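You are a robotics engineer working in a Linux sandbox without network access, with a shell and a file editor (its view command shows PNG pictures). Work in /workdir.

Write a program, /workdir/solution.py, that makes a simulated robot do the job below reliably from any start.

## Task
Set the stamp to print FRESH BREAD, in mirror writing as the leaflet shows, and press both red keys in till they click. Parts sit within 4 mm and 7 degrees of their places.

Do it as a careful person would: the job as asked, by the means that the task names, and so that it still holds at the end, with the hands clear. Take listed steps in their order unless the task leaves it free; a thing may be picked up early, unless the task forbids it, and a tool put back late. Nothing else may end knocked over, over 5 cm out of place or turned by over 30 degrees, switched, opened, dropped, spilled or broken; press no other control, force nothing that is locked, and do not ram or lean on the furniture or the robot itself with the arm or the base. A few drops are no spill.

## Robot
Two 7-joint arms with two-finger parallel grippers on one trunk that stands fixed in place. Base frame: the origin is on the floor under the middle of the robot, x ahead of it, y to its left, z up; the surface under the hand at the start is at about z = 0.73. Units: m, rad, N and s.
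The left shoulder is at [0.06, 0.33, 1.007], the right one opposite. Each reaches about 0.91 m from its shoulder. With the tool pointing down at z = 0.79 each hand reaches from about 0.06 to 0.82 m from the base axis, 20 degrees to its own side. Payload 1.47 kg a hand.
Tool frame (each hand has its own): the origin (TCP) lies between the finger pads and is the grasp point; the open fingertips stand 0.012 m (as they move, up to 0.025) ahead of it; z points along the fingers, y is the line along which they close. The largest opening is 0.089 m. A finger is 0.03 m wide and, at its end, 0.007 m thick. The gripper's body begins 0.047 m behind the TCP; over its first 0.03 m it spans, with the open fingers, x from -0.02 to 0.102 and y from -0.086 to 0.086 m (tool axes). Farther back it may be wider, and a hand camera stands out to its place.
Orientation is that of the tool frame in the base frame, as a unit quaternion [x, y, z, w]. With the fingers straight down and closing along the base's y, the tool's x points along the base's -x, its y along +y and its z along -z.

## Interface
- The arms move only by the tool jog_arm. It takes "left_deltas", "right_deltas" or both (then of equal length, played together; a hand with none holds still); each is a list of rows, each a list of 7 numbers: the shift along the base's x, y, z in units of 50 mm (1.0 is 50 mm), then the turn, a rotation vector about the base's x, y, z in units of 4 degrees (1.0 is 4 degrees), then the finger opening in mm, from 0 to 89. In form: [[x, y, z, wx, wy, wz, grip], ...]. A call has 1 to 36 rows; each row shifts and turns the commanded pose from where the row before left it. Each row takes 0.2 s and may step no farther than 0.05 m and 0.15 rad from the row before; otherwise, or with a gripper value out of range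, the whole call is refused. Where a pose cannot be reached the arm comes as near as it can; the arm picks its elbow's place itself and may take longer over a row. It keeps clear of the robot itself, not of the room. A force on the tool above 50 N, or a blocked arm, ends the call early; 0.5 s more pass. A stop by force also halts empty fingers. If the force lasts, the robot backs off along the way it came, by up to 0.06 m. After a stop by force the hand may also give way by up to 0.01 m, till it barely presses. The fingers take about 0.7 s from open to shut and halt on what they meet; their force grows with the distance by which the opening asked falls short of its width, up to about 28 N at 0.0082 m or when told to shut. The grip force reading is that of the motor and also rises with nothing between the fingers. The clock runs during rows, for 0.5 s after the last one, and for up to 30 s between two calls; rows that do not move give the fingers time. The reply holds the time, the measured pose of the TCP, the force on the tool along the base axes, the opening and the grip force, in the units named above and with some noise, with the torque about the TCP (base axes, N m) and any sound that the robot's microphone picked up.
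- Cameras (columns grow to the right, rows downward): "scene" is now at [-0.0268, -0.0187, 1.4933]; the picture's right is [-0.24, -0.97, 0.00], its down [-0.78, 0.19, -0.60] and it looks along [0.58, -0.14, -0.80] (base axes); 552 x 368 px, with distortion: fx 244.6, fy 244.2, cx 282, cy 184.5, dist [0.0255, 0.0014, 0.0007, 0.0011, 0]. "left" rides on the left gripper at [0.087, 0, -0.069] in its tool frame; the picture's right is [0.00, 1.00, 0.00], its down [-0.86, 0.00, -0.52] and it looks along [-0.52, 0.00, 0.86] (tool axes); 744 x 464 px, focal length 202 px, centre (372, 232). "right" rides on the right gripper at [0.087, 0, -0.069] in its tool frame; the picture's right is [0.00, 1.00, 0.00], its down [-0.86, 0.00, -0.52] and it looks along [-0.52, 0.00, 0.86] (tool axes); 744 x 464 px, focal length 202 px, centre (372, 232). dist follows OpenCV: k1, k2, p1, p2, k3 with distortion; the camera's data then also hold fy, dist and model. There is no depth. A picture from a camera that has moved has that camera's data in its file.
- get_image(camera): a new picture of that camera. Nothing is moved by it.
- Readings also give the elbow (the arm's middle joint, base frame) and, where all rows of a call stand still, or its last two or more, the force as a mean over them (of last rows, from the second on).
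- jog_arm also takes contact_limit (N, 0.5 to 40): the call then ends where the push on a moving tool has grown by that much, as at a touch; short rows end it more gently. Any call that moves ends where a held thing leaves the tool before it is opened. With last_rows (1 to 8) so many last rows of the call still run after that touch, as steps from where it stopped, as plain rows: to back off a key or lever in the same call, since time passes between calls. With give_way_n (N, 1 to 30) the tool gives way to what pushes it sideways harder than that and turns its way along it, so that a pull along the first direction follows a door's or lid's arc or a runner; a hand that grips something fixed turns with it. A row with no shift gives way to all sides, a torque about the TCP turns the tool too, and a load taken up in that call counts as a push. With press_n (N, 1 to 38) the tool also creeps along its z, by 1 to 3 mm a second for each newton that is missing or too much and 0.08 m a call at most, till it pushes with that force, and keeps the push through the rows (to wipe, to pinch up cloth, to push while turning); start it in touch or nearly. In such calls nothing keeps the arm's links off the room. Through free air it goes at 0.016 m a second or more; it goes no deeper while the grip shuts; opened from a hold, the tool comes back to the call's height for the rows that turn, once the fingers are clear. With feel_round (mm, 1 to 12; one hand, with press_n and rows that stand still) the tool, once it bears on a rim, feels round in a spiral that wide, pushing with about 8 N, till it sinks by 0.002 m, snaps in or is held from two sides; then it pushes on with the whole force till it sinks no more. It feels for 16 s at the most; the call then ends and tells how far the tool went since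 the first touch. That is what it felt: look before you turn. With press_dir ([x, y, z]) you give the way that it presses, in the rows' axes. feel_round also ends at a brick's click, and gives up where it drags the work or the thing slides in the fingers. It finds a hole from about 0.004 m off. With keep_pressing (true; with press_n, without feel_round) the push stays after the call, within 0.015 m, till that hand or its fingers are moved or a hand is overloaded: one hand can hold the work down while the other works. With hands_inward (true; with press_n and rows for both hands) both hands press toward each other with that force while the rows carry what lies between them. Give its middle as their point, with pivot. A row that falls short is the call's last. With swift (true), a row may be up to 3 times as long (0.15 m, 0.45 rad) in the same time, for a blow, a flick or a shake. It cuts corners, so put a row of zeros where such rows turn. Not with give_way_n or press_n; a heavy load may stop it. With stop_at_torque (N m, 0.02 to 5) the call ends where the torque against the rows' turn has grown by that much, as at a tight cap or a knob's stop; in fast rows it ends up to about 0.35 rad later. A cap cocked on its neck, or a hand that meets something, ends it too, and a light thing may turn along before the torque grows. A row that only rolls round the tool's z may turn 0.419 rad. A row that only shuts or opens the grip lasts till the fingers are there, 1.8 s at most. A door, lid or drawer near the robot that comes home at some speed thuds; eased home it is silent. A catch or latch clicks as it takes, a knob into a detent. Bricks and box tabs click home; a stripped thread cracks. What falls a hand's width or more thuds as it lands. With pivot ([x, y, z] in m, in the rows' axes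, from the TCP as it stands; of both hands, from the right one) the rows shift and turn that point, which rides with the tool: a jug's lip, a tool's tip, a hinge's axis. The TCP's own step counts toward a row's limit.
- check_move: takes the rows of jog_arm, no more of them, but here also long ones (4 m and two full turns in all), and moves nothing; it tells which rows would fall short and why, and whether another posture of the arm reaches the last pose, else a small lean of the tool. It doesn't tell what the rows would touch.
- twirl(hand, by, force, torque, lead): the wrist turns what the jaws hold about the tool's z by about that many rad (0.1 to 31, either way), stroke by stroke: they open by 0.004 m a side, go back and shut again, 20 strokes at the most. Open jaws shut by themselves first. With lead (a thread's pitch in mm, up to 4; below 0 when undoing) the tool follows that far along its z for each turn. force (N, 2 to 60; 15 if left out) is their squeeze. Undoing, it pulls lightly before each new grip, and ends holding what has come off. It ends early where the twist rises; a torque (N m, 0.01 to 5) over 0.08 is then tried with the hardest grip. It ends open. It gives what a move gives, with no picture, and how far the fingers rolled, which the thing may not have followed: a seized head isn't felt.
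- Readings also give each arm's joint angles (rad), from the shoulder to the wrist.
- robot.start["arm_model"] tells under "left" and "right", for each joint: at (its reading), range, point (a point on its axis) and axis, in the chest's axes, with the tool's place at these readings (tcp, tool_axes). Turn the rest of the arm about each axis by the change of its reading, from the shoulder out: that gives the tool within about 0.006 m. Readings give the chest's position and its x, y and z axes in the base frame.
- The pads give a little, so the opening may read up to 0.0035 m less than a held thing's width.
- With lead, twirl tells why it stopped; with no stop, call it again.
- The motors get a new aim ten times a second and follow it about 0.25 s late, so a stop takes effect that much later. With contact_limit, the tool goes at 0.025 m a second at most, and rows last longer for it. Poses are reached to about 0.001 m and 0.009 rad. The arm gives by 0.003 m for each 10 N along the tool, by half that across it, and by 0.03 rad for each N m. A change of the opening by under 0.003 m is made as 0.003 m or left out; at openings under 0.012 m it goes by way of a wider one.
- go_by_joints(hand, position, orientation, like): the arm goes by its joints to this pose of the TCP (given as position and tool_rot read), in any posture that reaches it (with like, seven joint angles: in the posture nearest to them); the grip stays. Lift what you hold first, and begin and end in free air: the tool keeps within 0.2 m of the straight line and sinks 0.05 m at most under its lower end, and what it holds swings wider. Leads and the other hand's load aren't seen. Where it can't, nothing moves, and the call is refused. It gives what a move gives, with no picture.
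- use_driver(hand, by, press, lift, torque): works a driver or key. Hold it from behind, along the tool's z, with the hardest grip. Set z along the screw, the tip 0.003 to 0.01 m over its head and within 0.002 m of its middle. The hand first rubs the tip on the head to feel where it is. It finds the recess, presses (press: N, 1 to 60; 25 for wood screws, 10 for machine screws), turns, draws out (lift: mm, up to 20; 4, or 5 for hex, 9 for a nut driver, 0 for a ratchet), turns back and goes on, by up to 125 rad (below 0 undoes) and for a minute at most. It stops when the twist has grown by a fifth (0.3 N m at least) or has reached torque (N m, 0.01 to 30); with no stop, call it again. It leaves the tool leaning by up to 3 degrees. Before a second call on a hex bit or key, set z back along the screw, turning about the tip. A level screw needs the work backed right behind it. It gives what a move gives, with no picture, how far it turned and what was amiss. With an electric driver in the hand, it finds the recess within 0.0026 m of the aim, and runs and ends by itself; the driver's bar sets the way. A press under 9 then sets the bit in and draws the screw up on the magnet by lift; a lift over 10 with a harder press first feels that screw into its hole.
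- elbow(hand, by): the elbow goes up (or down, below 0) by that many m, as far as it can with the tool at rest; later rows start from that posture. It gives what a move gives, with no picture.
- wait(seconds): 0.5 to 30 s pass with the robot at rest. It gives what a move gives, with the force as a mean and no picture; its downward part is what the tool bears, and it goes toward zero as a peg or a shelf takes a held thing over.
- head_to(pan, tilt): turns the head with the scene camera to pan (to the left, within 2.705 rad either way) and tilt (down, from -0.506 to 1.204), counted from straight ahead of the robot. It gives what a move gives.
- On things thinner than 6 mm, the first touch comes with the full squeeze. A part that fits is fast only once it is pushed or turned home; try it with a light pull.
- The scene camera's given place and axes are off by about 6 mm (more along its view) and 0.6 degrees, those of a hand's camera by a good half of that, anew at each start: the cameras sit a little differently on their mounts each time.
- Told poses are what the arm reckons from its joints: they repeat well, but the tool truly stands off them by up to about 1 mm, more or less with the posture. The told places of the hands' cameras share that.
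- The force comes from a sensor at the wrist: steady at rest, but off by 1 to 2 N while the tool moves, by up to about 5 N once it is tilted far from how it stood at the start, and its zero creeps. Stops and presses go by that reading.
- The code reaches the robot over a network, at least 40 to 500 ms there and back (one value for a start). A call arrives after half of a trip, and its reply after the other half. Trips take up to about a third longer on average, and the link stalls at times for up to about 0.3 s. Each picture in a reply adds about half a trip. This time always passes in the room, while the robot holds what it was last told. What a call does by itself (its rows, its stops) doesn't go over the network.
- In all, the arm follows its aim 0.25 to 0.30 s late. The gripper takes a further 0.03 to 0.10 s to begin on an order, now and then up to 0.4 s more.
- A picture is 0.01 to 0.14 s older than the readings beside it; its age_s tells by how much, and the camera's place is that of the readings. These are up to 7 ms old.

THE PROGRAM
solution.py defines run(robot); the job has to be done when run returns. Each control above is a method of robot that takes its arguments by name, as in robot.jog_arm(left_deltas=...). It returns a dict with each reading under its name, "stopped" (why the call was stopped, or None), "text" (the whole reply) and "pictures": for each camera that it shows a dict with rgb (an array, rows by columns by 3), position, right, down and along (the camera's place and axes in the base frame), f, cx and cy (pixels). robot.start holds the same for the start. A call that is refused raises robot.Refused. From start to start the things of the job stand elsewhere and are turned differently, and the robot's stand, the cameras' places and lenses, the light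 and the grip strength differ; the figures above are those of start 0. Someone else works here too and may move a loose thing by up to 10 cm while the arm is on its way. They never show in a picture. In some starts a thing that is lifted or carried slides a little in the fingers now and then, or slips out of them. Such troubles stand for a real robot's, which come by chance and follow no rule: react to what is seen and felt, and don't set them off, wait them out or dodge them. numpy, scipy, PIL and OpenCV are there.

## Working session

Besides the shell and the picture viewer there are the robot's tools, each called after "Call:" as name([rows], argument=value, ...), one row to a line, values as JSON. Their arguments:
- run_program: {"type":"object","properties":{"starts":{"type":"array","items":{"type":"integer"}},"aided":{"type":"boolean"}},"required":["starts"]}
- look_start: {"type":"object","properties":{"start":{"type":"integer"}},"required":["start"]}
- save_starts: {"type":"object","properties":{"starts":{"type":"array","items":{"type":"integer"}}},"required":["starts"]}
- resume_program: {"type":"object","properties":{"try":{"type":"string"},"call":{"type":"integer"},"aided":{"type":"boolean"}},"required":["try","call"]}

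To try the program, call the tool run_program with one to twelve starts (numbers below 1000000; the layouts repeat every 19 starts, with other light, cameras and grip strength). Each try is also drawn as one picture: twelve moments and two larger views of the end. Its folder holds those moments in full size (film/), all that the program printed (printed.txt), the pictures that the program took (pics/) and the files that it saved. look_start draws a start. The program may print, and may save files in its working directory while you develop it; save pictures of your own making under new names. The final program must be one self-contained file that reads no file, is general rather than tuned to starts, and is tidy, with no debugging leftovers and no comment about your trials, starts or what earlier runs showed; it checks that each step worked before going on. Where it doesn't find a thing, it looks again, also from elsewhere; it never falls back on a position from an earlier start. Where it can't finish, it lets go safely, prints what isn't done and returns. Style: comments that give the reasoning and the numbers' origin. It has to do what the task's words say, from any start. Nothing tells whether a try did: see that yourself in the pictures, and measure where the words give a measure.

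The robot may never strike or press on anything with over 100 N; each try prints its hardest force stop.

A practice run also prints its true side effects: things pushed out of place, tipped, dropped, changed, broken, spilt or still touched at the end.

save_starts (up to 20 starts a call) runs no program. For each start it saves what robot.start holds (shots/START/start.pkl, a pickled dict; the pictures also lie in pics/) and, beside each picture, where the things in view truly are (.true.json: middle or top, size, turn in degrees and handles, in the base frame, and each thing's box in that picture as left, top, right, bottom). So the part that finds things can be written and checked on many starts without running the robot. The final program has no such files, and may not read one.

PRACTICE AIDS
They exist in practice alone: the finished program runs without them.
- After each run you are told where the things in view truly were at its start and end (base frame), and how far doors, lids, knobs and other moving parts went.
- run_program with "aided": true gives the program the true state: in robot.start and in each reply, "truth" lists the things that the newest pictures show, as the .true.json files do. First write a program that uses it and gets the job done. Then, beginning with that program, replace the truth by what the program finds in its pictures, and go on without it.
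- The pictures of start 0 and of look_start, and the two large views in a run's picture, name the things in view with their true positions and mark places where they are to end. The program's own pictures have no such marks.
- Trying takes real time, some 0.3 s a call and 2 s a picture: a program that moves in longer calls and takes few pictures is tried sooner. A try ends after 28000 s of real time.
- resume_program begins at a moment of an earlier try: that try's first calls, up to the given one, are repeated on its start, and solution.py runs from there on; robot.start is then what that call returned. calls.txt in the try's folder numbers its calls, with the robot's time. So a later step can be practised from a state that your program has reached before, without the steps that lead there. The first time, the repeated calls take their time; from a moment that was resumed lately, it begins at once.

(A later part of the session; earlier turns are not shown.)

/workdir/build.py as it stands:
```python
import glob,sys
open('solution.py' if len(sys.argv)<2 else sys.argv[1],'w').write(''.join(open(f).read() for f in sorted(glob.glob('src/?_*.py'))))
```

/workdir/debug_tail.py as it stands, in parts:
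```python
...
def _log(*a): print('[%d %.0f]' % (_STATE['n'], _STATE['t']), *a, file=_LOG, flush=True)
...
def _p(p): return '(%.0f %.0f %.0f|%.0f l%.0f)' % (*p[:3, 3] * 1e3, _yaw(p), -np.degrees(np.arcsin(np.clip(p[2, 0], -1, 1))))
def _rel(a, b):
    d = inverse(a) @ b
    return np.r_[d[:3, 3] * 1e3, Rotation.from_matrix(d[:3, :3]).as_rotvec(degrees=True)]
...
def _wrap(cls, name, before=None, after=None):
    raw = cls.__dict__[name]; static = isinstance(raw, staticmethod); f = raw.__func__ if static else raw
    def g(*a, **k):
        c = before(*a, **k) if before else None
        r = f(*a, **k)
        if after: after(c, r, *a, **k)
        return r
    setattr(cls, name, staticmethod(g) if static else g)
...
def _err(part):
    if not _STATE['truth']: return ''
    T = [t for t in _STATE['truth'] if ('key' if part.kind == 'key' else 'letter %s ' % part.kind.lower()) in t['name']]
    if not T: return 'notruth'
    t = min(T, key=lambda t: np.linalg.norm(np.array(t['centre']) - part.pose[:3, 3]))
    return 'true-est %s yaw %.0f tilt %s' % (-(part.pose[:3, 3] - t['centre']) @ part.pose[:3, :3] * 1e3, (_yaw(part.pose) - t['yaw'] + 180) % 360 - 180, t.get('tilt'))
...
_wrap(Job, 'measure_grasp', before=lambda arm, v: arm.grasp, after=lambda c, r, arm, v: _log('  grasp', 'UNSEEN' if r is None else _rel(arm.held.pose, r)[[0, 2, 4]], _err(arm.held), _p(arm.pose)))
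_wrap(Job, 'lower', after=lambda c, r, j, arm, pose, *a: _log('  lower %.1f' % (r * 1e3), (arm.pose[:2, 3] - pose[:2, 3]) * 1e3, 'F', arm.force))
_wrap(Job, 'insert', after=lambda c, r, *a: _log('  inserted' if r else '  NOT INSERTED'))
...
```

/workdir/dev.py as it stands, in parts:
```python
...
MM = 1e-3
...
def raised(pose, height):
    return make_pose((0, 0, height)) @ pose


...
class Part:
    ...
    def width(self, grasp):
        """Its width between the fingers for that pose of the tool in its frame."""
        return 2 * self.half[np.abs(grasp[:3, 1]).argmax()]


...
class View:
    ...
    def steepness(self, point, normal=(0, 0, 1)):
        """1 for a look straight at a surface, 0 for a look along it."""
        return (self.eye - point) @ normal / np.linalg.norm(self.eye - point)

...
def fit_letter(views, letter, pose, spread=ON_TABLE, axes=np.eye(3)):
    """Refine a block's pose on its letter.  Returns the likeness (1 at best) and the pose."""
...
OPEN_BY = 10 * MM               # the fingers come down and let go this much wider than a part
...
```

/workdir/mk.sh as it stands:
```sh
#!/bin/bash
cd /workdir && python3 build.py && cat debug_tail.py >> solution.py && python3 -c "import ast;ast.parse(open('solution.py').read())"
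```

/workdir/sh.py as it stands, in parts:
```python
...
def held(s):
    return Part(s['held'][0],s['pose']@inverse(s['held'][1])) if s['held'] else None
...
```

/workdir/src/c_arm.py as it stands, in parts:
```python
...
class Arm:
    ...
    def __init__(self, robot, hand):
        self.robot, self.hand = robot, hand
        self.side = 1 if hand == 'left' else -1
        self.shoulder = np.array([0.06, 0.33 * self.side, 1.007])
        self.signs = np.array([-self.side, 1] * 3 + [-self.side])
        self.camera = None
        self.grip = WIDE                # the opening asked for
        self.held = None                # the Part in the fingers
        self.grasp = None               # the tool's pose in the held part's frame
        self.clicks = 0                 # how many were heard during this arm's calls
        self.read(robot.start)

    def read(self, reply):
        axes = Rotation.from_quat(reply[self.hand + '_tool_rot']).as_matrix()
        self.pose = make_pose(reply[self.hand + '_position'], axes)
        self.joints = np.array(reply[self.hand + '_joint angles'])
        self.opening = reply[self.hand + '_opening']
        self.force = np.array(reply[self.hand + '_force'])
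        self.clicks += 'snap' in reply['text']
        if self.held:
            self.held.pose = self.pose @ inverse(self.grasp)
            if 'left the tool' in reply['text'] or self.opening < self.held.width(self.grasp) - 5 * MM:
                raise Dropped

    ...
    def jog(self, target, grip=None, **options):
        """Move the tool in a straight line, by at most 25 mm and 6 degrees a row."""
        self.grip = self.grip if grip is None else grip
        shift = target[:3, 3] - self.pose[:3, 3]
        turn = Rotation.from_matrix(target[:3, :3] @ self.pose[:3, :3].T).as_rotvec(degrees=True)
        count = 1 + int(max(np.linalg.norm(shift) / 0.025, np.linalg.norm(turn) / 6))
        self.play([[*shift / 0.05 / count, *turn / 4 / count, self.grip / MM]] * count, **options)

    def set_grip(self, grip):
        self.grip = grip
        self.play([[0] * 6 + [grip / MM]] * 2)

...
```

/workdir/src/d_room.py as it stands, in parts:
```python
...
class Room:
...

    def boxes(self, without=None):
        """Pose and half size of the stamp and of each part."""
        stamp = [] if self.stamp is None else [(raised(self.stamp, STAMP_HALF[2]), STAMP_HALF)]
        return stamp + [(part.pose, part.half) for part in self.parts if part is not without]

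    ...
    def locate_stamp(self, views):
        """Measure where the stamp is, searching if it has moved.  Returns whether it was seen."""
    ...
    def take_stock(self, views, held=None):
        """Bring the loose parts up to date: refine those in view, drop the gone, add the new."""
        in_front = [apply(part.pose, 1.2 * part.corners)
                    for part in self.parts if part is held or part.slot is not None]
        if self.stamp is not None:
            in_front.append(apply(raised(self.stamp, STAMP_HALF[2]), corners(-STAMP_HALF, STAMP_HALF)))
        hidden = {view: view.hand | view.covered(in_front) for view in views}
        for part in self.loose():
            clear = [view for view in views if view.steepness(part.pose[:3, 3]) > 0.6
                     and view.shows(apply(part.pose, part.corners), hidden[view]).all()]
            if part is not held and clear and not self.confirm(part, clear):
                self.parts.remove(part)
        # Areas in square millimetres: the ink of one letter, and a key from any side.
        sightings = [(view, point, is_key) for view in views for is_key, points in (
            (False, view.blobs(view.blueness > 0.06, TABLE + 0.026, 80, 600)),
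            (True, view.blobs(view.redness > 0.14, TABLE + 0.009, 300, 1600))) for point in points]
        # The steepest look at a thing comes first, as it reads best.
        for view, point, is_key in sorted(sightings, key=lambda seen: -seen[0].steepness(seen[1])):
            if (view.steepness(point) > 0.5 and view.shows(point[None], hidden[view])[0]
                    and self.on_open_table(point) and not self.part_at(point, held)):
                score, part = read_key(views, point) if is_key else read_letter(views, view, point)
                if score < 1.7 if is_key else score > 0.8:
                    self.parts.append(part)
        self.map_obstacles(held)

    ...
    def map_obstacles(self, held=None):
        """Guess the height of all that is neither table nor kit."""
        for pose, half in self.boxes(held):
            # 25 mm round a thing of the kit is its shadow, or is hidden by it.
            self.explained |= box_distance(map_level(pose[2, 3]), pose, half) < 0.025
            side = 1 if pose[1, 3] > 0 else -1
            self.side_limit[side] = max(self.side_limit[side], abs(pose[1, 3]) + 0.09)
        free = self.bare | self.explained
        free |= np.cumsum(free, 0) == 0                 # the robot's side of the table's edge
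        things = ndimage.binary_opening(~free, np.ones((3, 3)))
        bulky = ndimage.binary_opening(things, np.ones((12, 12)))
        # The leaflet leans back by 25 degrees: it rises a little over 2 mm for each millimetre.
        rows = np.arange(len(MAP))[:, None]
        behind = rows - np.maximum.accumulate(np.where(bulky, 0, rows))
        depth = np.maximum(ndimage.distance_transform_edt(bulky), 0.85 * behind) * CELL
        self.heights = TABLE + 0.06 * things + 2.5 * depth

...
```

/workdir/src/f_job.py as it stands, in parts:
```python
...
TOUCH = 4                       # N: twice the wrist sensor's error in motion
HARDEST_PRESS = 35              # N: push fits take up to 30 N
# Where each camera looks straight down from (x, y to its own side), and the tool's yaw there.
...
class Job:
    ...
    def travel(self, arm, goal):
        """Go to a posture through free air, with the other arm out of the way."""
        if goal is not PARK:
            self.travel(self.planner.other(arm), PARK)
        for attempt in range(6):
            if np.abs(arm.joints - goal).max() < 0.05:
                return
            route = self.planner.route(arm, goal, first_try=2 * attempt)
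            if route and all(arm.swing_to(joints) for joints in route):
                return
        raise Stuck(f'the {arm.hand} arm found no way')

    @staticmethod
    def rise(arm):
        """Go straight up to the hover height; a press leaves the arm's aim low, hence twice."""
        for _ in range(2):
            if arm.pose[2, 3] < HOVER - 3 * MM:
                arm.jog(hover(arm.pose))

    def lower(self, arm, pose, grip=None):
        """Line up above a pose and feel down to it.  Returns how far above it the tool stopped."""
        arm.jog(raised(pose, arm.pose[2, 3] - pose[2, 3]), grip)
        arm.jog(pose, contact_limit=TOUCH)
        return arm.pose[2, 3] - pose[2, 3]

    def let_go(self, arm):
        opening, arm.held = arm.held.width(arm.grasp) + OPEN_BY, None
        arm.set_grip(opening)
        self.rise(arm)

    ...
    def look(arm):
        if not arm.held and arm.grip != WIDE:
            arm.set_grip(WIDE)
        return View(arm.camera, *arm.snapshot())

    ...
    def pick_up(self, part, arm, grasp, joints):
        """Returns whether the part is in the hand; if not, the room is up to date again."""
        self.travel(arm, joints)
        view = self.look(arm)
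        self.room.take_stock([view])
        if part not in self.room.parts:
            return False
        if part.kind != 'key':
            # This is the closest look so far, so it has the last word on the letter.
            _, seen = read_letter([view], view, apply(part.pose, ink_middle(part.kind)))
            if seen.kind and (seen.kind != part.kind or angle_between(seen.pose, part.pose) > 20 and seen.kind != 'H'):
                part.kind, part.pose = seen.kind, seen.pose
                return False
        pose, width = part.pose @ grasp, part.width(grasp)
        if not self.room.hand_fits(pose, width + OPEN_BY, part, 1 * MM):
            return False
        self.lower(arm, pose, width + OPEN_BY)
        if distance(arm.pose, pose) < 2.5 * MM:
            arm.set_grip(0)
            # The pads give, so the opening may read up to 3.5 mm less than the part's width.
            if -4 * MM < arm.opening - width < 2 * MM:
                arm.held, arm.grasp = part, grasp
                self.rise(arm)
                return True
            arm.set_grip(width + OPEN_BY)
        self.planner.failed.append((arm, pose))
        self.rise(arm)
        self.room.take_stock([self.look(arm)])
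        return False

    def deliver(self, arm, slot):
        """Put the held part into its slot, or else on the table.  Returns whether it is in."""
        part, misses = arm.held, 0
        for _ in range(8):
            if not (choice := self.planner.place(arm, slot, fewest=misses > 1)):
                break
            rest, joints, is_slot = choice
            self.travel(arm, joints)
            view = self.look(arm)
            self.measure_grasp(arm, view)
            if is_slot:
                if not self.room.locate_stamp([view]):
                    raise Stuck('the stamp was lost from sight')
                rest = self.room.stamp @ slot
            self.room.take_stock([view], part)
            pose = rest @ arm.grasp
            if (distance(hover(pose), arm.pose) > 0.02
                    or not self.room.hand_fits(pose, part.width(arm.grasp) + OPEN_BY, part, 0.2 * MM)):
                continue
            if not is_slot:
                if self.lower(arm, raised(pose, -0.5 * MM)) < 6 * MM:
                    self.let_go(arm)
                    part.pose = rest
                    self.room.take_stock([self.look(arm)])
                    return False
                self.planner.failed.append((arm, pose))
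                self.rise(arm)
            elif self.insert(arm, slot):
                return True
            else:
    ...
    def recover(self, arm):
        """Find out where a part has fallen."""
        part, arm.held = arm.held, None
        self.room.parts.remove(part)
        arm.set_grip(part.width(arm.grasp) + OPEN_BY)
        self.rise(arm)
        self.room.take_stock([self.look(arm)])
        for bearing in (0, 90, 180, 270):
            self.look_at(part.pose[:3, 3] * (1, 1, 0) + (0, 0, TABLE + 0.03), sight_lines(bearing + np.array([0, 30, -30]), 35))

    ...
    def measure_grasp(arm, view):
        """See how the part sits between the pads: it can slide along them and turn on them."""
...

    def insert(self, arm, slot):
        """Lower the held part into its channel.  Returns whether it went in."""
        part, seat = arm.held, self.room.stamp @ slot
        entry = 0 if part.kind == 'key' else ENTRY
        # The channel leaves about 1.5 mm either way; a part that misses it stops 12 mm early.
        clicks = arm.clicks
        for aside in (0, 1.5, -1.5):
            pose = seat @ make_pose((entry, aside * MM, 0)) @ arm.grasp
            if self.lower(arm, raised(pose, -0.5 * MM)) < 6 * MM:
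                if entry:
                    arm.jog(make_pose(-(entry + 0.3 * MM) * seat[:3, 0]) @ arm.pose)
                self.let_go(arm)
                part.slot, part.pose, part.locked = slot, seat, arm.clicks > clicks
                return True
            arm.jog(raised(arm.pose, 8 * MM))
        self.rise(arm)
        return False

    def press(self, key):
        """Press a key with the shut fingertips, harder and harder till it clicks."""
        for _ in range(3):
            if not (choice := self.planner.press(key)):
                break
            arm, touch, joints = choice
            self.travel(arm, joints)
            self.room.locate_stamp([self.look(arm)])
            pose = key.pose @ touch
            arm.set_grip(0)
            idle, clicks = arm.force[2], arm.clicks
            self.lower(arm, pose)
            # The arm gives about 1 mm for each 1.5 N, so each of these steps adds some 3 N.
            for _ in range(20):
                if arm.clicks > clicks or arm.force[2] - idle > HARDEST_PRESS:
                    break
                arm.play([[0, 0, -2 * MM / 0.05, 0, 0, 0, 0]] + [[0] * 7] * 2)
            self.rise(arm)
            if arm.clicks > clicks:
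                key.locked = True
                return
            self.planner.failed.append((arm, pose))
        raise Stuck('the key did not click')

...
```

```bash
cd /workdir && head -70 runs/014_start7/log.txt | cut -c1-200; cat mont.py; cat tv.py | head -60; ls runs/014_start7 runs/014_start7/film | head -30
```

```text
[22 36] survey ABDEEFHNPRRSkk (612 -30 730|-95 l-0) [np.True_, np.True_]
[22 36] pick H right (742 -146 743|48 l-0) (746 -141 769|-132 l0)
[27 52]   lower 0.7 [-0.  -0.4] F [0.2 0.4 0.3]
[29 54]   picked 30.1
[32 60]   grasp [0.  0.3 0. ] true-est [-1.   0.   0.6] yaw -180 tilt 1 (642 19 855|85 l0)
[32 60]   stamp True [0.5 0.8 0.1]
[34 64]    jog_arm touch []
[34 64]   lower 8.4 [-0.  -0.7] F [0.  0.2 0.1]
[37 67]    jog_arm touch []
[37 67]   lower 9.7 [-0.4  0.7] F [-0.2  0.1 -0.5]
[40 70]    jog_arm touch []
[40 70]   lower 9.7 [-0.2 -0.1] F [0.4 0.1 0.3]
[42 72]   NOT INSERTED
[43 72]   grasp [0.  0.4 0. ] true-est [-0.6 -1.1 -0.1] yaw -180 tilt 1 (641 13 856|85 l0)
[43 72]   stamp True [-0.1 -0.5 -0. ]
[45 76]    jog_arm touch []
[45 76]   lower 0.5 [-0.3  0. ] F [-0.1  0.1  0.5]
[48 80]   inserted
[48 80] pick S left (631 163 743|77 l-0) (633 168 769|-103 l0)
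[55 91]   lower -0.5 [0.7 0. ] F [ 0.  -0.1  0.2]
[57 94]   picked 30.1
[60 100]   grasp [0.  1.1 0. ] true-est [-0.4  0.6  1.2] yaw 0 tilt 0 (641 -5 854|85 l-0)
[60 100]   stamp True [-0.9 -1.   0.1]
[62 104]   lower 0.4 [0.4 0.3] F [-0.1  0.   0.4]
[65 107]   inserted
[65 107] pick E right (720 -21 743|91 l-0) (720 -20 771|91 l-10)
[73 123]   lower -0.1 [-0.9 -0.4] F [-0.2  0.1  0.1]
[75 126]   picked 30.1
[78 131]   grasp [0.  0.5 0. ] true-est [-0.3  0.   0.8] yaw -1 tilt 1 (638 -24 855|-95 l-10)
[78 131]   stamp True [ 0.2  0.4 -0. ]
[80 135]    jog_arm touch []
[80 135]   lower 0.8 [0.6 0.1] F [0.2 0.1 0.2]
[83 138]   inserted
[83 138] pick R right (512 -123 743|43 l-0) (516 -119 769|-137 l0)
[88 147]   lower -0.2 [0.5 0. ] F [ 0.  -0.1 -0.1]
[90 150]   picked 30.1
[93 156]   grasp [0.  1.1 0. ] true-est [-1.6 -0.4  1. ] yaw 0 tilt 1 (637 -53 854|85 l0)
[93 156]   stamp True [-0.3  0.3  0.1]
[95 160]   lower 0.4 [-0.  -0.2] F [ 0.1  0.  -0.3]
[98 163]   inserted
[98 163] pick F left (483 97 743|-176 l-0) (477 97 769|4 l0)
[105 176]   lower 0.6 [-0.  -0.1] F [0.  0.  0.1]
[107 178]   picked 30.1
[110 182]   grasp [-0.  -0.6  0. ] true-est [-0.2  0.1 -0.4] yaw 0 tilt 0 (636 -76 855|85 l0)
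[110 182]   stamp True [-0.5 -0.7 -0. ]
[112 186]   lower 1.0 [ 0.1 -0.4] F [0.  0.  1.6]
[115 189]   inserted
[115 189] pick key left (715 75 738|39 l-90) (715 75 758|-51 l0)
[118 194]   STOCK gone [] new ['key(950 191 738|165 l-90)']
[120 201]   lower 0.1 [ 0.4 -0.4] F [-0.1  0.   0.2]
[122 204]   picked 24.0
[125 209]   grasp UNSEEN true-est [ 0.3  0.3 -0.3] yaw 8 tilt 90 (480 80 855|120 l-0)
[127 214]   lower 0.6 [-1.1 -0.5] F [ 0.1 -0.3  0.6]
[135 226] doubt True 0
[135 226] pick key left (479 79 738|0 l-90) (493 87 762|30 l30)
[141 237]   lower -0.4 [-0.3  0.1] F [0. 0. 0.]
[143 239]   picked 28.8
[148 247]   grasp UNSEEN true-est [-0.4 -0.1  0.9] yaw -1 tilt 0 (456 81 855|0 l-60)
[150 252]   lower -0.3 [-0.1 -0.1] F [ 0.1 -0.3  0. ]
[154 256] pick key right (480 80 742|-179 l-0) (471 80 769|1 l0)
[164 274]   lower 0.5 [-0.2  0.2] F [0.  0.  0.1]
[166 277]   picked 29.1
[168 280]   grasp [-0.  -0.7  0. ] true-est [-1.3 -0.3 -1. ] yaw -1 tilt 0 (632 -100 855|85 l0)
[168 280]   stamp True [0.8 0.8 0. ]
[170 284]    jog_arm touch []
[170 284]   lower 2.6 [ 0.5 -0.4] F [-0.3 -0.5  0.9]
[172 286]   inserted
[175 290]   stamp True [-0.4 -0.4  0.1]
[178 296]    jog_arm touch []
[178 296]   lower 0.7 [ 0.2 -0.5] F [-0.4 -0.1  1. ]
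import cv2,numpy as np
def gam(i,g=0.7): return (255*(i/255.)**g).astype('uint8')
def mont(ims,nc,out,scale=1):
    ims=list(ims)
    H=max(i.shape[0] for i in ims);W=max(i.shape[1] for i in ims)
    ims=[cv2.copyMakeBorder(i if i.ndim==3 else cv2.cvtColor(i,cv2.COLOR_GRAY2RGB),0,H-i.shape[0],0,W-i.shape[1],0) for i in ims]
    while len(ims)%nc: ims.append(ims[0]*0)
    m=np.vstack([np.hstack(ims[r:r+nc]) for r in range(0,len(ims),nc)])
    if scale!=1: m=cv2.resize(m,None,fx=scale,fy=scale,interpolation=cv2.INTER_CUBIC if scale>1 else cv2.INTER_AREA)
    cv2.imwrite(out,m[...,::-1])
"""offline helpers: views from the logs"""
import subprocess,sys,pickle,time; subprocess.run([sys.executable,'build.py','dev.py'])
from dev import *; from data import logs; from mont import *
np.set_printoptions(precision=2,suppress=True,linewidth=170)
def tool(l): return make_pose(l[2][l[0]+'_position'],Rotation.from_quat(l[2][l[0]+'_tool_rot']).as_matrix())
def load():
    for s,(L,T) in sorted(logs().items()):
        cams={h:Camera([l[1] for l in L if l[0]==h and l[3]=='survey']) for h in HANDS}
        yield s,cams,[(View(cams[l[0]],l[1],tool(l),l[2][l[0]+'_opening']),l[3],l[0]) for l in L],T
def yaw(p): return np.degrees(np.arctan2(p[1,0],p[0,0]))
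def wrap(a): return (a+180)%360-180
runs/014_start7:
calls.txt
film
film.png
log.txt
pics
printed.txt
shots.pkl
solution.py

runs/014_start7/film:
00_0s.png
01_25s.png
02_60s.png
03_83s.png
04_111s.png
05_138s.png
06_186s.png
07_232s.png
08_289s.png
09_359s.png
10_467s.png
11_549s.png
```

```bash
cd /workdir && sed -n 28,46p runs/014_start7/calls.txt | cut -c1-260; grep -h "lower" runs/014_start*/log.txt | awk '{print $4}' | sort -n | tail -22 | tr '\n' ' '
cat > x_ins.py <<'E'
import numpy as np
def run(robot):
    s=robot.start
    z0=s['right_position'][2]
    print('start',s['right_position'],s['right_force'])
    for lim in (8,14):
        r=robot.jog_arm(right_deltas=[[0,0,-(s['right_position'][2]-(z0-0.0089))/0.05,0,0,0,0]],contact_limit=lim)
        print(lim,np.round((np.array(r['right_position'])-robot.start['right_position'])*1e3,1),r['right_force'],r['right_moment'],r['stopped'])
        s=r
        if not r['stopped']: break
    robot.get_image(camera='right')
E
cp x_ins.py solution.py
```

```text
28 53.1 s jog_arm
29 54.5 s jog_arm
30 57.3 s go_by_joints
31 60.0 s go_by_joints
32 60.1 s get_image
33 61.0 s jog_arm
34 64.1 s jog_arm
35 65.0 s jog_arm
36 65.8 s jog_arm
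37 67.0 s jog_arm
38 67.9 s jog_arm
39 68.7 s jog_arm
40 70.1 s jog_arm
41 70.9 s jog_arm
42 71.9 s jog_arm
43 71.9 s get_image
44 72.9 s jog_arm
45 76.2 s jog_arm
46 77.0 s jog_arm
1.7 1.8 1.8 2.0 2.1 2.1 2.2 2.3 2.4 2.6 2.8 3.1 3.4 6.0 6.5 7.0 8.0 8.4 8.7 9.7 9.7 11.1 
```

Call:
resume_program(try="014_start7", call=34, aided=true)

```text
start 7: the program ran to its end; ended at 65 s after 2 calls; force stops 0; side effects: ws fresh h is still touched; picture: runs/015_start7/film.png
truly, at the start (base frame, m): word stamp middle [0.612, -0.029, 0.749], turned -95.0 degrees; letter h block middle [0.741, -0.146, 0.744], turned -132.0 degrees; letter s block middle [0.631, 0.163, 0.744], turned 78.0 degrees; letter e block middle [0.72, -0.269, 0.744], turned 83.0 degrees; letter r block middle [0.512, -0.123, 0.744], turned 43.0 degrees; letter f block middle [0.484, 0.098, 0.744], turned -176.0 degrees; letter d block middle [0.488, -0.033, 0.744], turned 144.0 degrees; letter a block middle [0.775, -0.064, 0.744], turned 33.0 degrees; letter e block middle [0.72, -0.021, 0.744], turned 92.0 degrees; letter r block middle [0.522, 0.157, 0.744], turned 61.0 degrees; letter b block middle [0.604, -0.157, 0.744], turned -158.0 degrees; red lock key middle [0.758, 0.181, 0.738], turned 124.0 degrees; red lock key middle [0.714, 0.076, 0.738], turned 39.0 degrees; letter p block middle [0.555, 0.284, 0.744], turned -84.0 degrees; letter n block middle [0.555, -0.202, 0.744], turned -1.0 degrees
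truly, at the end (base frame, m): word stamp middle [0.613, -0.029, 0.749], turned -95.0 degrees; letter h block middle [0.643, 0.02, 0.77], turned 85.0 degrees; letter s block middle [0.631, 0.163, 0.744], turned 78.0 degrees; letter e block middle [0.72, -0.269, 0.744], turned 83.0 degrees; letter r block middle [0.512, -0.123, 0.744], turned 43.0 degrees; letter f block middle [0.484, 0.098, 0.744], turned -176.0 degrees; letter d block middle [0.488, -0.033, 0.744], turned 144.0 degrees; letter a block middle [0.775, -0.064, 0.744], turned 33.0 degrees; letter e block middle [0.72, -0.021, 0.744], turned 92.0 degrees; letter r block middle [0.522, 0.157, 0.744], turned 61.0 degrees; letter b block middle [0.604, -0.157, 0.744], turned -158.0 degrees; red lock key middle [0.758, 0.181, 0.738], turned 124.0 degrees; red lock key middle [0.714, 0.076, 0.738], turned 39.0 degrees; letter n block middle [0.555, -0.202, 0.744], turned -1.0 degrees; leaflet middle [0.928, -0.03, 0.863], turned -90.0 degrees; letter p block middle [0.555, 0.284, 0.744], turned -84.0 degrees
start [0.6429, 0.0129, 0.8028] [0.0, 0.2, 0.1]
8 [ 0.   0.  -7.6] [0.1, 0.2, 0.8] [0.0, -0.02, 0.0] None
```

```bash
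cd /workdir && cp -r src src_014 && python3 - <<'E'
import re
def sub(f,a,b,n=1):
    s=open(f).read(); assert s.count(a)>=1,(f,a); open(f,'w').write(s.replace(a,b) if n==0 else s.replace(a,b,n))
# arm: measured hold
sub('src/c_arm.py',"""        self.grasp = None               # the tool's pose in the held part's frame
""","""        self.grasp = None               # the tool's pose in the held part's frame
        self.hold = 0                   # the opening when they took it
""")
sub('src/c_arm.py',"self.opening < self.held.width(self.grasp) - 5 * MM","self.opening < self.hold - 8 * MM")
# room
sub('src/d_room.py',"""            if (view.steepness(point) > 0.5 and view.shows""","""            if (view.steepness(point) > (0.5 if len(views) > 1 else 0.65) and view.shows""")
sub('src/d_room.py',"""        for pose, half in self.boxes(held):
            # 25 mm""","""        for pose, half in self.boxes(held, *(part for part in self.parts if part.doubtful)):
            # 25 mm""")
sub('src/d_room.py',"def boxes(self, without=None):","def boxes(self, *without):")
sub('src/d_room.py',"if part is not without]","if part not in without]")
f='src/f_job.py'
sub(f,"""        for attempt in range(6):
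            if np.abs""","""        for attempt in range(12):
            if np.abs""")
sub(f,"""    def lower(self, arm, pose, grip=None):""","""    @staticmethod
    def lower(arm, pose, grip=None, limit=TOUCH):""")
sub(f,"arm.jog(pose, contact_limit=TOUCH)","arm.jog(pose, contact_limit=limit)")
sub(f,"""        opening, arm.held = arm.held.width(arm.grasp) + OPEN_BY, None
        arm.set_grip(opening)
""","""        arm.held = None
        arm.set_grip(arm.hold + OPEN_BY)
""")
sub(f,"arm.held, arm.grasp = part, grasp","arm.held, arm.grasp, arm.hold = part, grasp, arm.opening")
sub(f,"            self.measure_grasp(arm, view)\n","")
s=open(f).read(); i=s.index("    @staticmethod\n    def measure_grasp"); j=s.index("    def insert("); open(f,'w').write(s[:i]+s[j:])
sub(f,"""            if self.lower(arm, raised(pose, -0.5 * MM)) < 6 * MM:
                if entry:""","""            if self.lower(arm, raised(pose, -0.5 * MM), limit=NUDGE) < 6 * MM:
                if entry:""")
sub(f,"HARDEST_PRESS =","NUDGE = 10                      # N: enough to make a part slide down a rail's chamfer\nHARDEST_PRESS =")
sub(f,"""                part.slot, part.pose, part.locked = slot, seat, arm.clicks > clicks
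                return True
""","""                part.slot, part.pose, part.locked = slot, seat, arm.clicks > clicks
                self.sits(part, self.look(arm))
                return True
""")
sub(f,"""    def press(self, key):""","""    def sits(self, part, view):
        self.room.locate_stamp([view])
        if part.kind == 'key':
            return None
        likeness, pose = fit_letter([view], part.kind, part.pose)
        return likeness, pose

    def press(self, key):""")
sub(f,"""        part, arm.held = arm.held, None
        self.room.parts.remove(part)
        arm.set_grip(part.width(arm.grasp) + OPEN_BY)
        self.rise(arm)
""","""        part = arm.held
        self.room.parts.remove(part)
        self.let_go(arm)
""")
d='debug_tail.py'
s=open(d).read()
s=re.sub(r"_wrap\(Job, 'measure_grasp'.*\n","""_wrap(Job, 'look', after=lambda c, r, arm: arm.held and _log('  grasp UNSEEN', _err(arm.held), _p(arm.pose)))
_wrap(Job, 'sits', after=lambda c, r, j, part, v: _log('  sits', r and '%.2f %s' % (r[0], _rel(part.pose, r[1])[[0, 1, 5]]), _err(part)))
""",s)
s=s.replace("after=lambda c, r, j, arm, pose, *a: _log('  lower","after=lambda c, r, arm, pose, *a, **k: _log('  lower")
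open(d,'w').write(s)
E
./mk.sh
```

```text
(no output)
```

Call:
run_program(starts=[10,11,12,13,14,15,16,17,18], aided=true)

```text
start 10: the program ran to its end; ended at 463 s after 289 calls; force stops 0; side effects: none; picture: runs/016_start10/film.png
truly, at the start (base frame, m): word stamp middle [0.592, 0.106, 0.749], turned -90.0 degrees; letter h block middle [0.442, 0.03, 0.744], turned 92.0 degrees; letter s block middle [0.681, 0.274, 0.744], turned 149.0 degrees; letter e block middle [0.489, -0.033, 0.744], turned -37.0 degrees; letter r block middle [0.704, 0.114, 0.744], turned 41.0 degrees; letter f block middle [0.681, 0.33, 0.744], turned -61.0 degrees; letter d block middle [0.454, 0.144, 0.744], turned -137.0 degrees; letter a block middle [0.656, -0.041, 0.744], turned 152.0 degrees; letter e block middle [0.597, 0.289, 0.744], turned 27.0 degrees; letter r block middle [0.628, 0.387, 0.744], turned 168.0 degrees; letter b block middle [0.588, 0.233, 0.744], turned -22.0 degrees; red lock key middle [0.719, 0.054, 0.738], turned 152.0 degrees; red lock key middle [0.649, -0.112, 0.738], turned 1.0 degrees; letter n block middle [0.555, -0.102, 0.744], turned -1.0 degrees; letter p block middle [0.555, 0.384, 0.744], turned -84.0 degrees; brass bearing middle [0.545, -0.395, 0.742], turned -85.0 degrees
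truly, at the end (base frame, m): word stamp middle [0.592, 0.108, 0.749], turned -90.0 degrees; letter h block middle [0.618, 0.165, 0.77], turned 90.0 degrees; letter s block middle [0.619, 0.141, 0.77], turned -90.0 degrees; letter e block middle [0.618, 0.117, 0.77], turned -90.0 degrees; letter r block middle [0.618, 0.093, 0.77], turned -90.0 degrees; letter f block middle [0.618, 0.068, 0.77], turned -90.0 degrees; letter d block middle [0.566, 0.165, 0.77], turned -90.0 degrees; letter a block middle [0.566, 0.141, 0.77], turned -90.0 degrees; letter e block middle [0.566, 0.117, 0.77], turned -90.0 degrees; letter r block middle [0.566, 0.093, 0.77], turned -90.0 degrees; letter b block middle [0.566, 0.068, 0.77], turned -91.0 degrees; red lock key middle [0.566, 0.047, 0.768], turned -90.0 degrees; red lock key middle [0.618, 0.047, 0.768], turned -90.0 degrees; brass bearing middle [0.545, -0.395, 0.742], turned -85.0 degrees; letter p block middle [0.555, 0.384, 0.744], turned -84.0 degrees; brass bearing middle [0.545, -0.46, 0.742], turned -95.0 degrees

start 11: the program ran to its end; ended at 698 s after 420 calls; force stops 0; side effects: none; picture: runs/016_start11/film.png
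truly, at the start (base frame, m): word stamp middle [0.6, -0.018, 0.749], turned -71.0 degrees; letter h block middle [0.653, -0.368, 0.744], turned -97.0 degrees; letter s block middle [0.603, 0.113, 0.744], turned 147.0 degrees; letter e block middle [0.647, -0.184, 0.744], turned 131.0 degrees; letter r block middle [0.464, 0.134, 0.744], turned -93.0 degrees; letter f block middle [0.728, -0.093, 0.744], turned -114.0 degrees; letter d block middle [0.459, -0.079, 0.744], turned -109.0 degrees; letter a block middle [0.545, -0.418, 0.744], turned -129.0 degrees; letter e block middle [0.508, -0.171, 0.744], turned -8.0 degrees; letter r block middle [0.456, 0.188, 0.744], turned 62.0 degrees; letter b block middle [0.732, -0.189, 0.744], turned -132.0 degrees; red lock key middle [0.403, -0.176, 0.738], turned 173.0 degrees; red lock key middle [0.422, 0.04, 0.738], turned 91.0 degrees; letter p block middle [0.555, 0.234, 0.744], turned -84.0 degrees; letter n block middle [0.555, -0.252, 0.744], turned -1.0 degrees
truly, at the end (base frame, m): word stamp middle [0.6, -0.018, 0.749], turned -71.0 degrees; letter h block middle [0.606, 0.045, 0.77], turned -71.0 degrees; letter s block middle [0.614, 0.022, 0.77], turned -71.0 degrees; letter e block middle [0.622, -0.001, 0.77], turned -71.0 degrees; letter r block middle [0.629, -0.024, 0.77], turned -71.0 degrees; letter f block middle [0.637, -0.047, 0.77], turned -71.0 degrees; letter d block middle [0.557, 0.027, 0.77], turned -71.0 degrees; letter a block middle [0.565, 0.005, 0.77], turned -71.0 degrees; letter e block middle [0.573, -0.018, 0.77], turned -71.0 degrees; letter r block middle [0.58, -0.041, 0.77], turned -71.0 degrees; letter b block middle [0.588, -0.064, 0.77], turned -71.0 degrees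; red lock key middle [0.595, -0.083, 0.768], turned -71.0 degrees; red lock key middle [0.644, -0.067, 0.768], turned -71.0 degrees; letter n block middle [0.555, -0.252, 0.744], turned -1.0 degrees; letter p block middle [0.555, 0.234, 0.744], turned -84.0 degrees; brass bearing middle [0.545, -0.545, 0.742], turned -85.0 degrees

start 12: the program ran to its end; ended at 578 s after 325 calls; force stops 0; side effects: none; picture: runs/016_start12/film.png
truly, at the start (base frame, m): word stamp middle [0.482, -0.019, 0.749], turned 153.0 degrees; letter h block middle [0.623, 0.052, 0.744], turned 79.0 degrees; letter s block middle [0.638, 0.408, 0.744], turned -163.0 degrees; letter e block middle [0.607, -0.214, 0.744], turned 148.0 degrees; letter r block middle [0.696, -0.126, 0.744], turned -59.0 degrees; letter f block middle [0.693, 0.11, 0.744], turned -153.0 degrees; letter d block middle [0.603, 0.207, 0.744], turned -106.0 degrees; letter a block middle [0.75, -0.173, 0.744], turned 108.0 degrees; letter e block middle [0.666, 0.221, 0.744], turned 133.0 degrees; letter r block middle [0.646, 0.342, 0.744], turned 64.0 degrees; letter b block middle [0.67, -0.065, 0.744], turned 163.0 degrees; red lock key middle [0.755, 0.045, 0.738], turned 153.0 degrees; red lock key middle [0.663, -0.01, 0.738], turned 43.0 degrees; letter n block middle [0.555, -0.202, 0.744], turned -1.0 degrees; letter p block middle [0.555, 0.284, 0.744], turned -84.0 degrees; brass bearing middle [0.545, -0.495, 0.742], turned -85.0 degrees
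truly, at the end (base frame, m): word stamp middle [0.485, -0.022, 0.749], turned 153.0 degrees; letter h block middle [0.524, -0.071, 0.77], turned -27.0 degrees; letter s block middle [0.503, -0.059, 0.77], turned 153.0 degrees; letter e block middle [0.481, -0.049, 0.77], turned 153.0 degrees; letter r block middle [0.46, -0.038, 0.77], turned 153.0 degrees; letter f block middle [0.438, -0.027, 0.77], turned 153.0 degrees; letter d block middle [0.547, -0.024, 0.77], turned 154.0 degrees; letter a block middle [0.526, -0.013, 0.77], turned 154.0 degrees; letter e block middle [0.504, -0.002, 0.77], turned 154.0 degrees; letter r block middle [0.483, 0.008, 0.77], turned 154.0 degrees; letter b block middle [0.461, 0.019, 0.77], turned 154.0 degrees; red lock key middle [0.442, 0.028, 0.768], turned 154.0 degrees; red lock key middle [0.419, -0.018, 0.768], turned 153.0 degrees; letter p block middle [0.555, 0.284, 0.744], turned -84.0 degrees; letter n block middle [0.555, -0.202, 0.744], turned -1.0 degrees; brass bearing middle [0.545, -0.495, 0.742], turned -85.0 degrees

start 13: the program ran to its end; ended at 494 s after 313 calls; force stops 0; side effects: none; picture: runs/016_start13/film.png
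truly, at the start (base frame, m): word stamp middle [0.544, -0.063, 0.749], turned 90.0 degrees; letter h block middle [0.65, -0.059, 0.744], turned -112.0 degrees; letter s block middle [0.541, 0.269, 0.744], turned -172.0 degrees; letter e block middle [0.687, -0.121, 0.744], turned -169.0 degrees; letter r block middle [0.758, -0.041, 0.744], turned -158.0 degrees; letter f block middle [0.577, 0.099, 0.744], turned 86.0 degrees; letter d block middle [0.545, -0.282, 0.744], turned 9.0 degrees; letter a block middle [0.742, -0.438, 0.744], turned 95.0 degrees; letter e block middle [0.816, 0.024, 0.744], turned 23.0 degrees; letter r block middle [0.765, 0.167, 0.744], turned -48.0 degrees; letter b block middle [0.743, -0.348, 0.744], turned -44.0 degrees; red lock key middle [0.766, 0.107, 0.738], turned 163.0 degrees; red lock key middle [0.739, -0.166, 0.738], turned 169.0 degrees; letter n block middle [0.605, -0.252, 0.744], turned -1.0 degrees; brass bearing middle [0.595, -0.545, 0.742], turned -85.0 degrees; letter p block middle [0.605, 0.234, 0.744], turned -84.0 degrees
truly, at the end (base frame, m): word stamp middle [0.542, -0.065, 0.749], turned 90.0 degrees; letter h block middle [0.515, -0.121, 0.77], turned 90.0 degrees; letter s block middle [0.515, -0.097, 0.77], turned 90.0 degrees; letter e block middle [0.515, -0.073, 0.77], turned 91.0 degrees; letter r block middle [0.515, -0.049, 0.77], turned 91.0 degrees; letter f block middle [0.515, -0.025, 0.77], turned 91.0 degrees; letter d block middle [0.568, -0.121, 0.77], turned 91.0 degrees; letter a block middle [0.567, -0.097, 0.77], turned 91.0 degrees; letter e block middle [0.567, -0.073, 0.77], turned 91.0 degrees; letter r block middle [0.567, -0.049, 0.77], turned 91.0 degrees; letter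 b block middle [0.567, -0.025, 0.77], turned 91.0 degrees; red lock key middle [0.567, -0.004, 0.768], turned 90.0 degrees; red lock key middle [0.515, -0.004, 0.768], turned 91.0 degrees; letter n block middle [0.605, -0.252, 0.744], turned -1.0 degrees; letter p block middle [0.605, 0.234, 0.744], turned -84.0 degrees; brass bearing middle [0.595, -0.545, 0.742], turned -85.0 degrees

start 14: the program ran to its end; ended at 257 s after 155 calls; force stops 0; side effects: none; picture: runs/016_start14/film.png
truly, at the start (base frame, m): word stamp middle [0.578, -0.048, 0.749], turned -104.0 degrees; letter h block middle [0.823, -0.232, 0.744], turned -117.0 degrees; letter s block middle [0.444, 0.023, 0.744], turned 177.0 degrees; letter e block middle [0.717, -0.155, 0.744], turned 117.0 degrees; letter r block middle [0.66, -0.197, 0.744], turned -121.0 degrees; letter f block middle [0.631, 0.277, 0.744], turned -7.0 degrees; letter d block middle [0.429, -0.057, 0.744], turned -110.0 degrees; letter a block middle [0.565, -0.326, 0.744], turned 105.0 degrees; letter e block middle [0.743, 0.282, 0.744], turned -16.0 degrees; letter r block middle [0.606, 0.08, 0.744], turned -2.0 degrees; letter b block middle [0.709, 0.01, 0.744], turned 153.0 degrees; red lock key middle [0.354, -0.142, 0.738], turned -54.0 degrees; red lock key middle [0.619, 0.211, 0.738], turned 116.0 degrees; letter n block middle [0.555, -0.252, 0.744], turned -1.0 degrees; letter p block middle [0.555, 0.234, 0.744], turned -84.0 degrees
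truly, at the end (base frame, m): word stamp middle [0.578, -0.048, 0.749], turned -104.0 degrees; letter h block middle [0.617, 0.001, 0.77], turned -104.0 degrees; letter s block middle [0.611, -0.022, 0.77], turned -104.0 degrees; letter e block middle [0.606, -0.045, 0.77], turned -104.0 degrees; letter r block middle [0.66, -0.197, 0.744], turned -121.0 degrees; letter f block middle [0.594, -0.092, 0.77], turned -104.0 degrees; letter d block middle [0.429, -0.057, 0.744], turned -110.0 degrees; letter a block middle [0.565, -0.326, 0.744], turned 105.0 degrees; letter e block middle [0.743, 0.282, 0.744], turned -16.0 degrees; letter r block middle [0.6, -0.069, 0.77], turned -104.0 degrees; letter b block middle [0.709, 0.01, 0.744], turned 153.0 degrees; red lock key middle [0.354, -0.142, 0.738], turned -54.0 degrees; red lock key middle [0.619, 0.211, 0.738], turned 116.0 degrees; letter n block middle [0.555, -0.252, 0.744], turned -1.0 degrees; letter p block middle [0.555, 0.234, 0.744], turned -84.0 degrees; brass bearing middle [0.545, -0.545, 0.742], turned -85.0 degrees
Stopped: no hand can get at the key.  Not done: key of FRESH, D of BREAD, A of BREAD, E of BREAD, R of BREAD, B of BREAD, key of BREAD

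start 15: the program ran to its end; ended at 408 s after 259 calls; force stops 0; side effects: none; picture: runs/016_start15/film.png
truly, at the start (base frame, m): word stamp middle [0.685, -0.118, 0.749], turned 157.0 degrees; letter h block middle [0.54, -0.202, 0.744], turned 14.0 degrees; letter s block middle [0.574, 0.162, 0.744], turned -46.0 degrees; letter e block middle [0.853, -0.304, 0.744], turned -9.0 degrees; letter r block middle [0.707, 0.143, 0.744], turned 142.0 degrees; letter f block middle [0.552, -0.005, 0.744], turned 22.0 degrees; letter d block middle [0.439, -0.157, 0.744], turned 13.0 degrees; letter a block middle [0.543, -0.129, 0.744], turned -22.0 degrees; letter e block middle [0.524, 0.053, 0.744], turned 46.0 degrees; letter r block middle [0.582, 0.058, 0.744], turned 78.0 degrees; letter b block middle [0.442, 0.031, 0.744], turned -39.0 degrees; red lock key middle [0.479, -0.313, 0.738], turned -61.0 degrees; red lock key middle [0.675, 0.068, 0.738], turned -175.0 degrees; letter p block middle [0.555, 0.234, 0.744], turned -84.0 degrees; letter n block middle [0.555, -0.252, 0.744], turned -1.0 degrees; brass bearing middle [0.545, -0.545, 0.742], turned -85.0 degrees
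truly, at the end (base frame, m): word stamp middle [0.686, -0.118, 0.749], turned 157.0 degrees; letter h block middle [0.728, -0.164, 0.77], turned 157.0 degrees; letter s block middle [0.706, -0.154, 0.77], turned 157.0 degrees; letter e block middle [0.853, -0.304, 0.744], turned -9.0 degrees; letter r block middle [0.707, 0.143, 0.744], turned 142.0 degrees; letter f block middle [0.639, -0.126, 0.77], turned 157.0 degrees; letter d block middle [0.467, -0.147, 0.742], turned 156.0 degrees; letter a block middle [0.543, -0.129, 0.744], turned -22.0 degrees; letter e block middle [0.683, -0.145, 0.77], turned 157.0 degrees; letter r block middle [0.662, -0.135, 0.77], turned 157.0 degrees; letter b block middle [0.442, 0.031, 0.744], turned -39.0 degrees; red lock key middle [0.479, -0.313, 0.738], turned -61.0 degrees; red lock key middle [0.62, -0.118, 0.768], turned 158.0 degrees; letter n block middle [0.555, -0.252, 0.744], turned -1.0 degrees; letter p block middle [0.555, 0.234, 0.744], turned -84.0 degrees; brass bearing middle [0.545, -0.545, 0.742], turned -85.0 degrees
Stopped: no D was found.  Not done: D of BREAD, A of BREAD, E of BREAD, R of BREAD, B of BREAD, key of BREAD

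start 16: the program ran to its end; ended at 535 s after 310 calls; force stops 0; side effects: none; picture: runs/016_start16/film.png
truly, at the start (base frame, m): word stamp middle [0.528, 0.003, 0.749], turned 22.0 degrees; letter h block middle [0.738, 0.158, 0.744], turned 81.0 degrees; letter s block middle [0.603, 0.24, 0.744], turned -146.0 degrees; letter e block middle [0.456, -0.275, 0.744], turned 154.0 degrees; letter r block middle [0.748, 0.071, 0.744], turned 7.0 degrees; letter f block middle [0.494, 0.433, 0.744], turned -109.0 degrees; letter d block middle [0.718, -0.258, 0.744], turned -113.0 degrees; letter a block middle [0.616, 0.129, 0.744], turned -123.0 degrees; letter e block middle [0.474, 0.328, 0.744], turned -90.0 degrees; letter r block middle [0.792, 0.273, 0.744], turned 171.0 degrees; letter b block middle [0.684, -0.173, 0.744], turned 113.0 degrees; red lock key middle [0.467, 0.158, 0.738], turned -50.0 degrees; red lock key middle [0.717, 0.285, 0.738], turned 127.0 degrees; letter n block middle [0.555, -0.152, 0.744], turned -1.0 degrees; brass bearing middle [0.545, -0.445, 0.742], turned -85.0 degrees; blue bearing middle [0.62, -0.445, 0.747], turned -94.0 degrees
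truly, at the end (base frame, m): word stamp middle [0.522, 0.001, 0.749], turned 22.0 degrees; letter h block middle [0.46, 0.004, 0.77], turned -158.0 degrees; letter s block middle [0.482, 0.013, 0.77], turned 22.0 degrees; letter e block middle [0.505, 0.021, 0.77], turned 22.0 degrees; letter r block middle [0.527, 0.03, 0.77], turned 22.0 degrees; letter f block middle [0.549, 0.04, 0.77], turned 22.0 degrees; letter d block middle [0.48, -0.045, 0.77], turned 22.0 degrees; letter a block middle [0.502, -0.035, 0.77], turned 22.0 degrees; letter e block middle [0.524, -0.026, 0.77], turned 22.0 degrees; letter r block middle [0.546, -0.017, 0.77], turned 22.0 degrees; letter b block middle [0.568, -0.008, 0.77], turned 22.0 degrees; red lock key middle [0.569, 0.048, 0.768], turned 22.0 degrees; red lock key middle [0.588, 0.0, 0.768], turned 22.0 degrees; letter p block middle [0.555, 0.334, 0.744], turned -84.0 degrees; brass bearing middle [0.545, -0.445, 0.742], turned -85.0 degrees; brass bearing middle [0.545, -0.51, 0.742], turned -95.0 degrees

start 17: the program ran to its end; ended at 548 s after 346 calls; force stops 0; side effects: none; picture: runs/016_start17/film.png
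truly, at the start (base frame, m): word stamp middle [0.578, 0.121, 0.749], turned -91.0 degrees; letter h block middle [0.721, 0.113, 0.744], turned 40.0 degrees; letter s block middle [0.435, 0.19, 0.744], turned 69.0 degrees; letter e block middle [0.539, -0.199, 0.744], turned -109.0 degrees; letter r block middle [0.458, 0.079, 0.744], turned 144.0 degrees; letter f block middle [0.729, 0.381, 0.744], turned 174.0 degrees; letter d block middle [0.621, -0.089, 0.744], turned -108.0 degrees; letter a block middle [0.764, 0.235, 0.744], turned -103.0 degrees; letter e block middle [0.656, 0.423, 0.744], turned -123.0 degrees; letter r block middle [0.341, 0.201, 0.744], turned 50.0 degrees; letter b block middle [0.683, -0.162, 0.744], turned 171.0 degrees; red lock key middle [0.6, 0.3, 0.738], turned 88.0 degrees; red lock key middle [0.672, 0.252, 0.738], turned -153.0 degrees; letter n block middle [0.555, -0.052, 0.744], turned -1.0 degrees; brass bearing middle [0.545, -0.345, 0.742], turned -85.0 degrees; blue bearing middle [0.62, -0.345, 0.747], turned -94.0 degrees
truly, at the end (base frame, m): word stamp middle [0.578, 0.123, 0.749], turned -91.0 degrees; letter h block middle [0.606, 0.179, 0.77], turned -91.0 degrees; letter s block middle [0.605, 0.155, 0.77], turned -91.0 degrees; letter e block middle [0.552, 0.132, 0.77], turned -91.0 degrees; letter r block middle [0.604, 0.107, 0.77], turned -91.0 degrees; letter f block middle [0.603, 0.082, 0.77], turned -92.0 degrees; letter d block middle [0.554, 0.18, 0.77], turned -91.0 degrees; letter a block middle [0.553, 0.156, 0.77], turned -91.0 degrees; letter e block middle [0.605, 0.131, 0.77], turned -91.0 degrees; letter r block middle [0.552, 0.108, 0.77], turned -91.0 degrees; letter b block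 middle [0.551, 0.084, 0.77], turned -91.0 degrees; red lock key middle [0.603, 0.062, 0.768], turned -91.0 degrees; red lock key middle [0.551, 0.063, 0.768], turned -91.0 degrees; brass bearing middle [0.545, -0.345, 0.742], turned -85.0 degrees; brass bearing middle [0.545, -0.41, 0.742], turned -95.0 degrees; letter p block middle [0.555, 0.434, 0.744], turned -84.0 degrees

start 18: the program ran to its end; ended at 490 s after 306 calls; force stops 0; side effects: none; picture: runs/016_start18/film.png
truly, at the start (base frame, m): word stamp middle [0.553, -0.027, 0.749], turned -8.0 degrees; letter h block middle [0.759, -0.005, 0.744], turned 167.0 degrees; letter s block middle [0.82, -0.078, 0.744], turned 117.0 degrees; letter e block middle [0.555, -0.335, 0.744], turned -150.0 degrees; letter r block middle [0.655, 0.107, 0.744], turned -80.0 degrees; letter f block middle [0.663, 0.188, 0.744], turned -68.0 degrees; letter d block middle [0.727, -0.382, 0.744], turned -108.0 degrees; letter a block middle [0.416, -0.269, 0.744], turned 46.0 degrees; letter e block middle [0.727, 0.07, 0.744], turned 85.0 degrees; letter r block middle [0.727, 0.258, 0.744], turned 177.0 degrees; letter b block middle [0.703, -0.271, 0.744], turned -163.0 degrees; red lock key middle [0.568, -0.162, 0.738], turned 155.0 degrees; red lock key middle [0.523, 0.103, 0.738], turned 96.0 degrees; letter p block middle [0.605, 0.234, 0.744], turned -84.0 degrees; letter n block middle [0.605, -0.252, 0.744], turned -1.0 degrees
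truly, at the end (base frame, m): word stamp middle [0.55, -0.031, 0.749], turned -7.0 degrees; letter h block middle [0.498, 0.002, 0.77], turned 173.0 degrees; letter s block middle [0.521, -0.001, 0.77], turned -7.0 degrees; letter e block middle [0.514, -0.117, 0.745], turned -19.0 degrees; letter r block middle [0.569, -0.007, 0.77], turned -7.0 degrees; letter f block middle [0.593, -0.01, 0.77], turned -7.0 degrees; letter d block middle [0.491, -0.049, 0.77], turned -7.0 degrees; letter a block middle [0.518, -0.052, 0.77], turned -7.0 degrees; letter e block middle [0.545, -0.004, 0.77], turned -7.0 degrees; letter r block middle [0.727, 0.258, 0.744], turned 177.0 degrees; letter b block middle [0.703, -0.271, 0.744], turned -163.0 degrees; red lock key middle [0.614, -0.012, 0.768], turned -7.0 degrees; red lock key middle [0.523, 0.103, 0.738], turned 96.0 degrees; letter n block middle [0.605, -0.252, 0.744], turned -1.0 degrees; letter p block middle [0.605, 0.234, 0.744], turned -84.0 degrees; brass bearing middle [0.595, -0.545, 0.742], turned -85.0 degrees
Stopped: no E was found.  Not done: E of BREAD, R of BREAD, B of BREAD, key of BREAD
```

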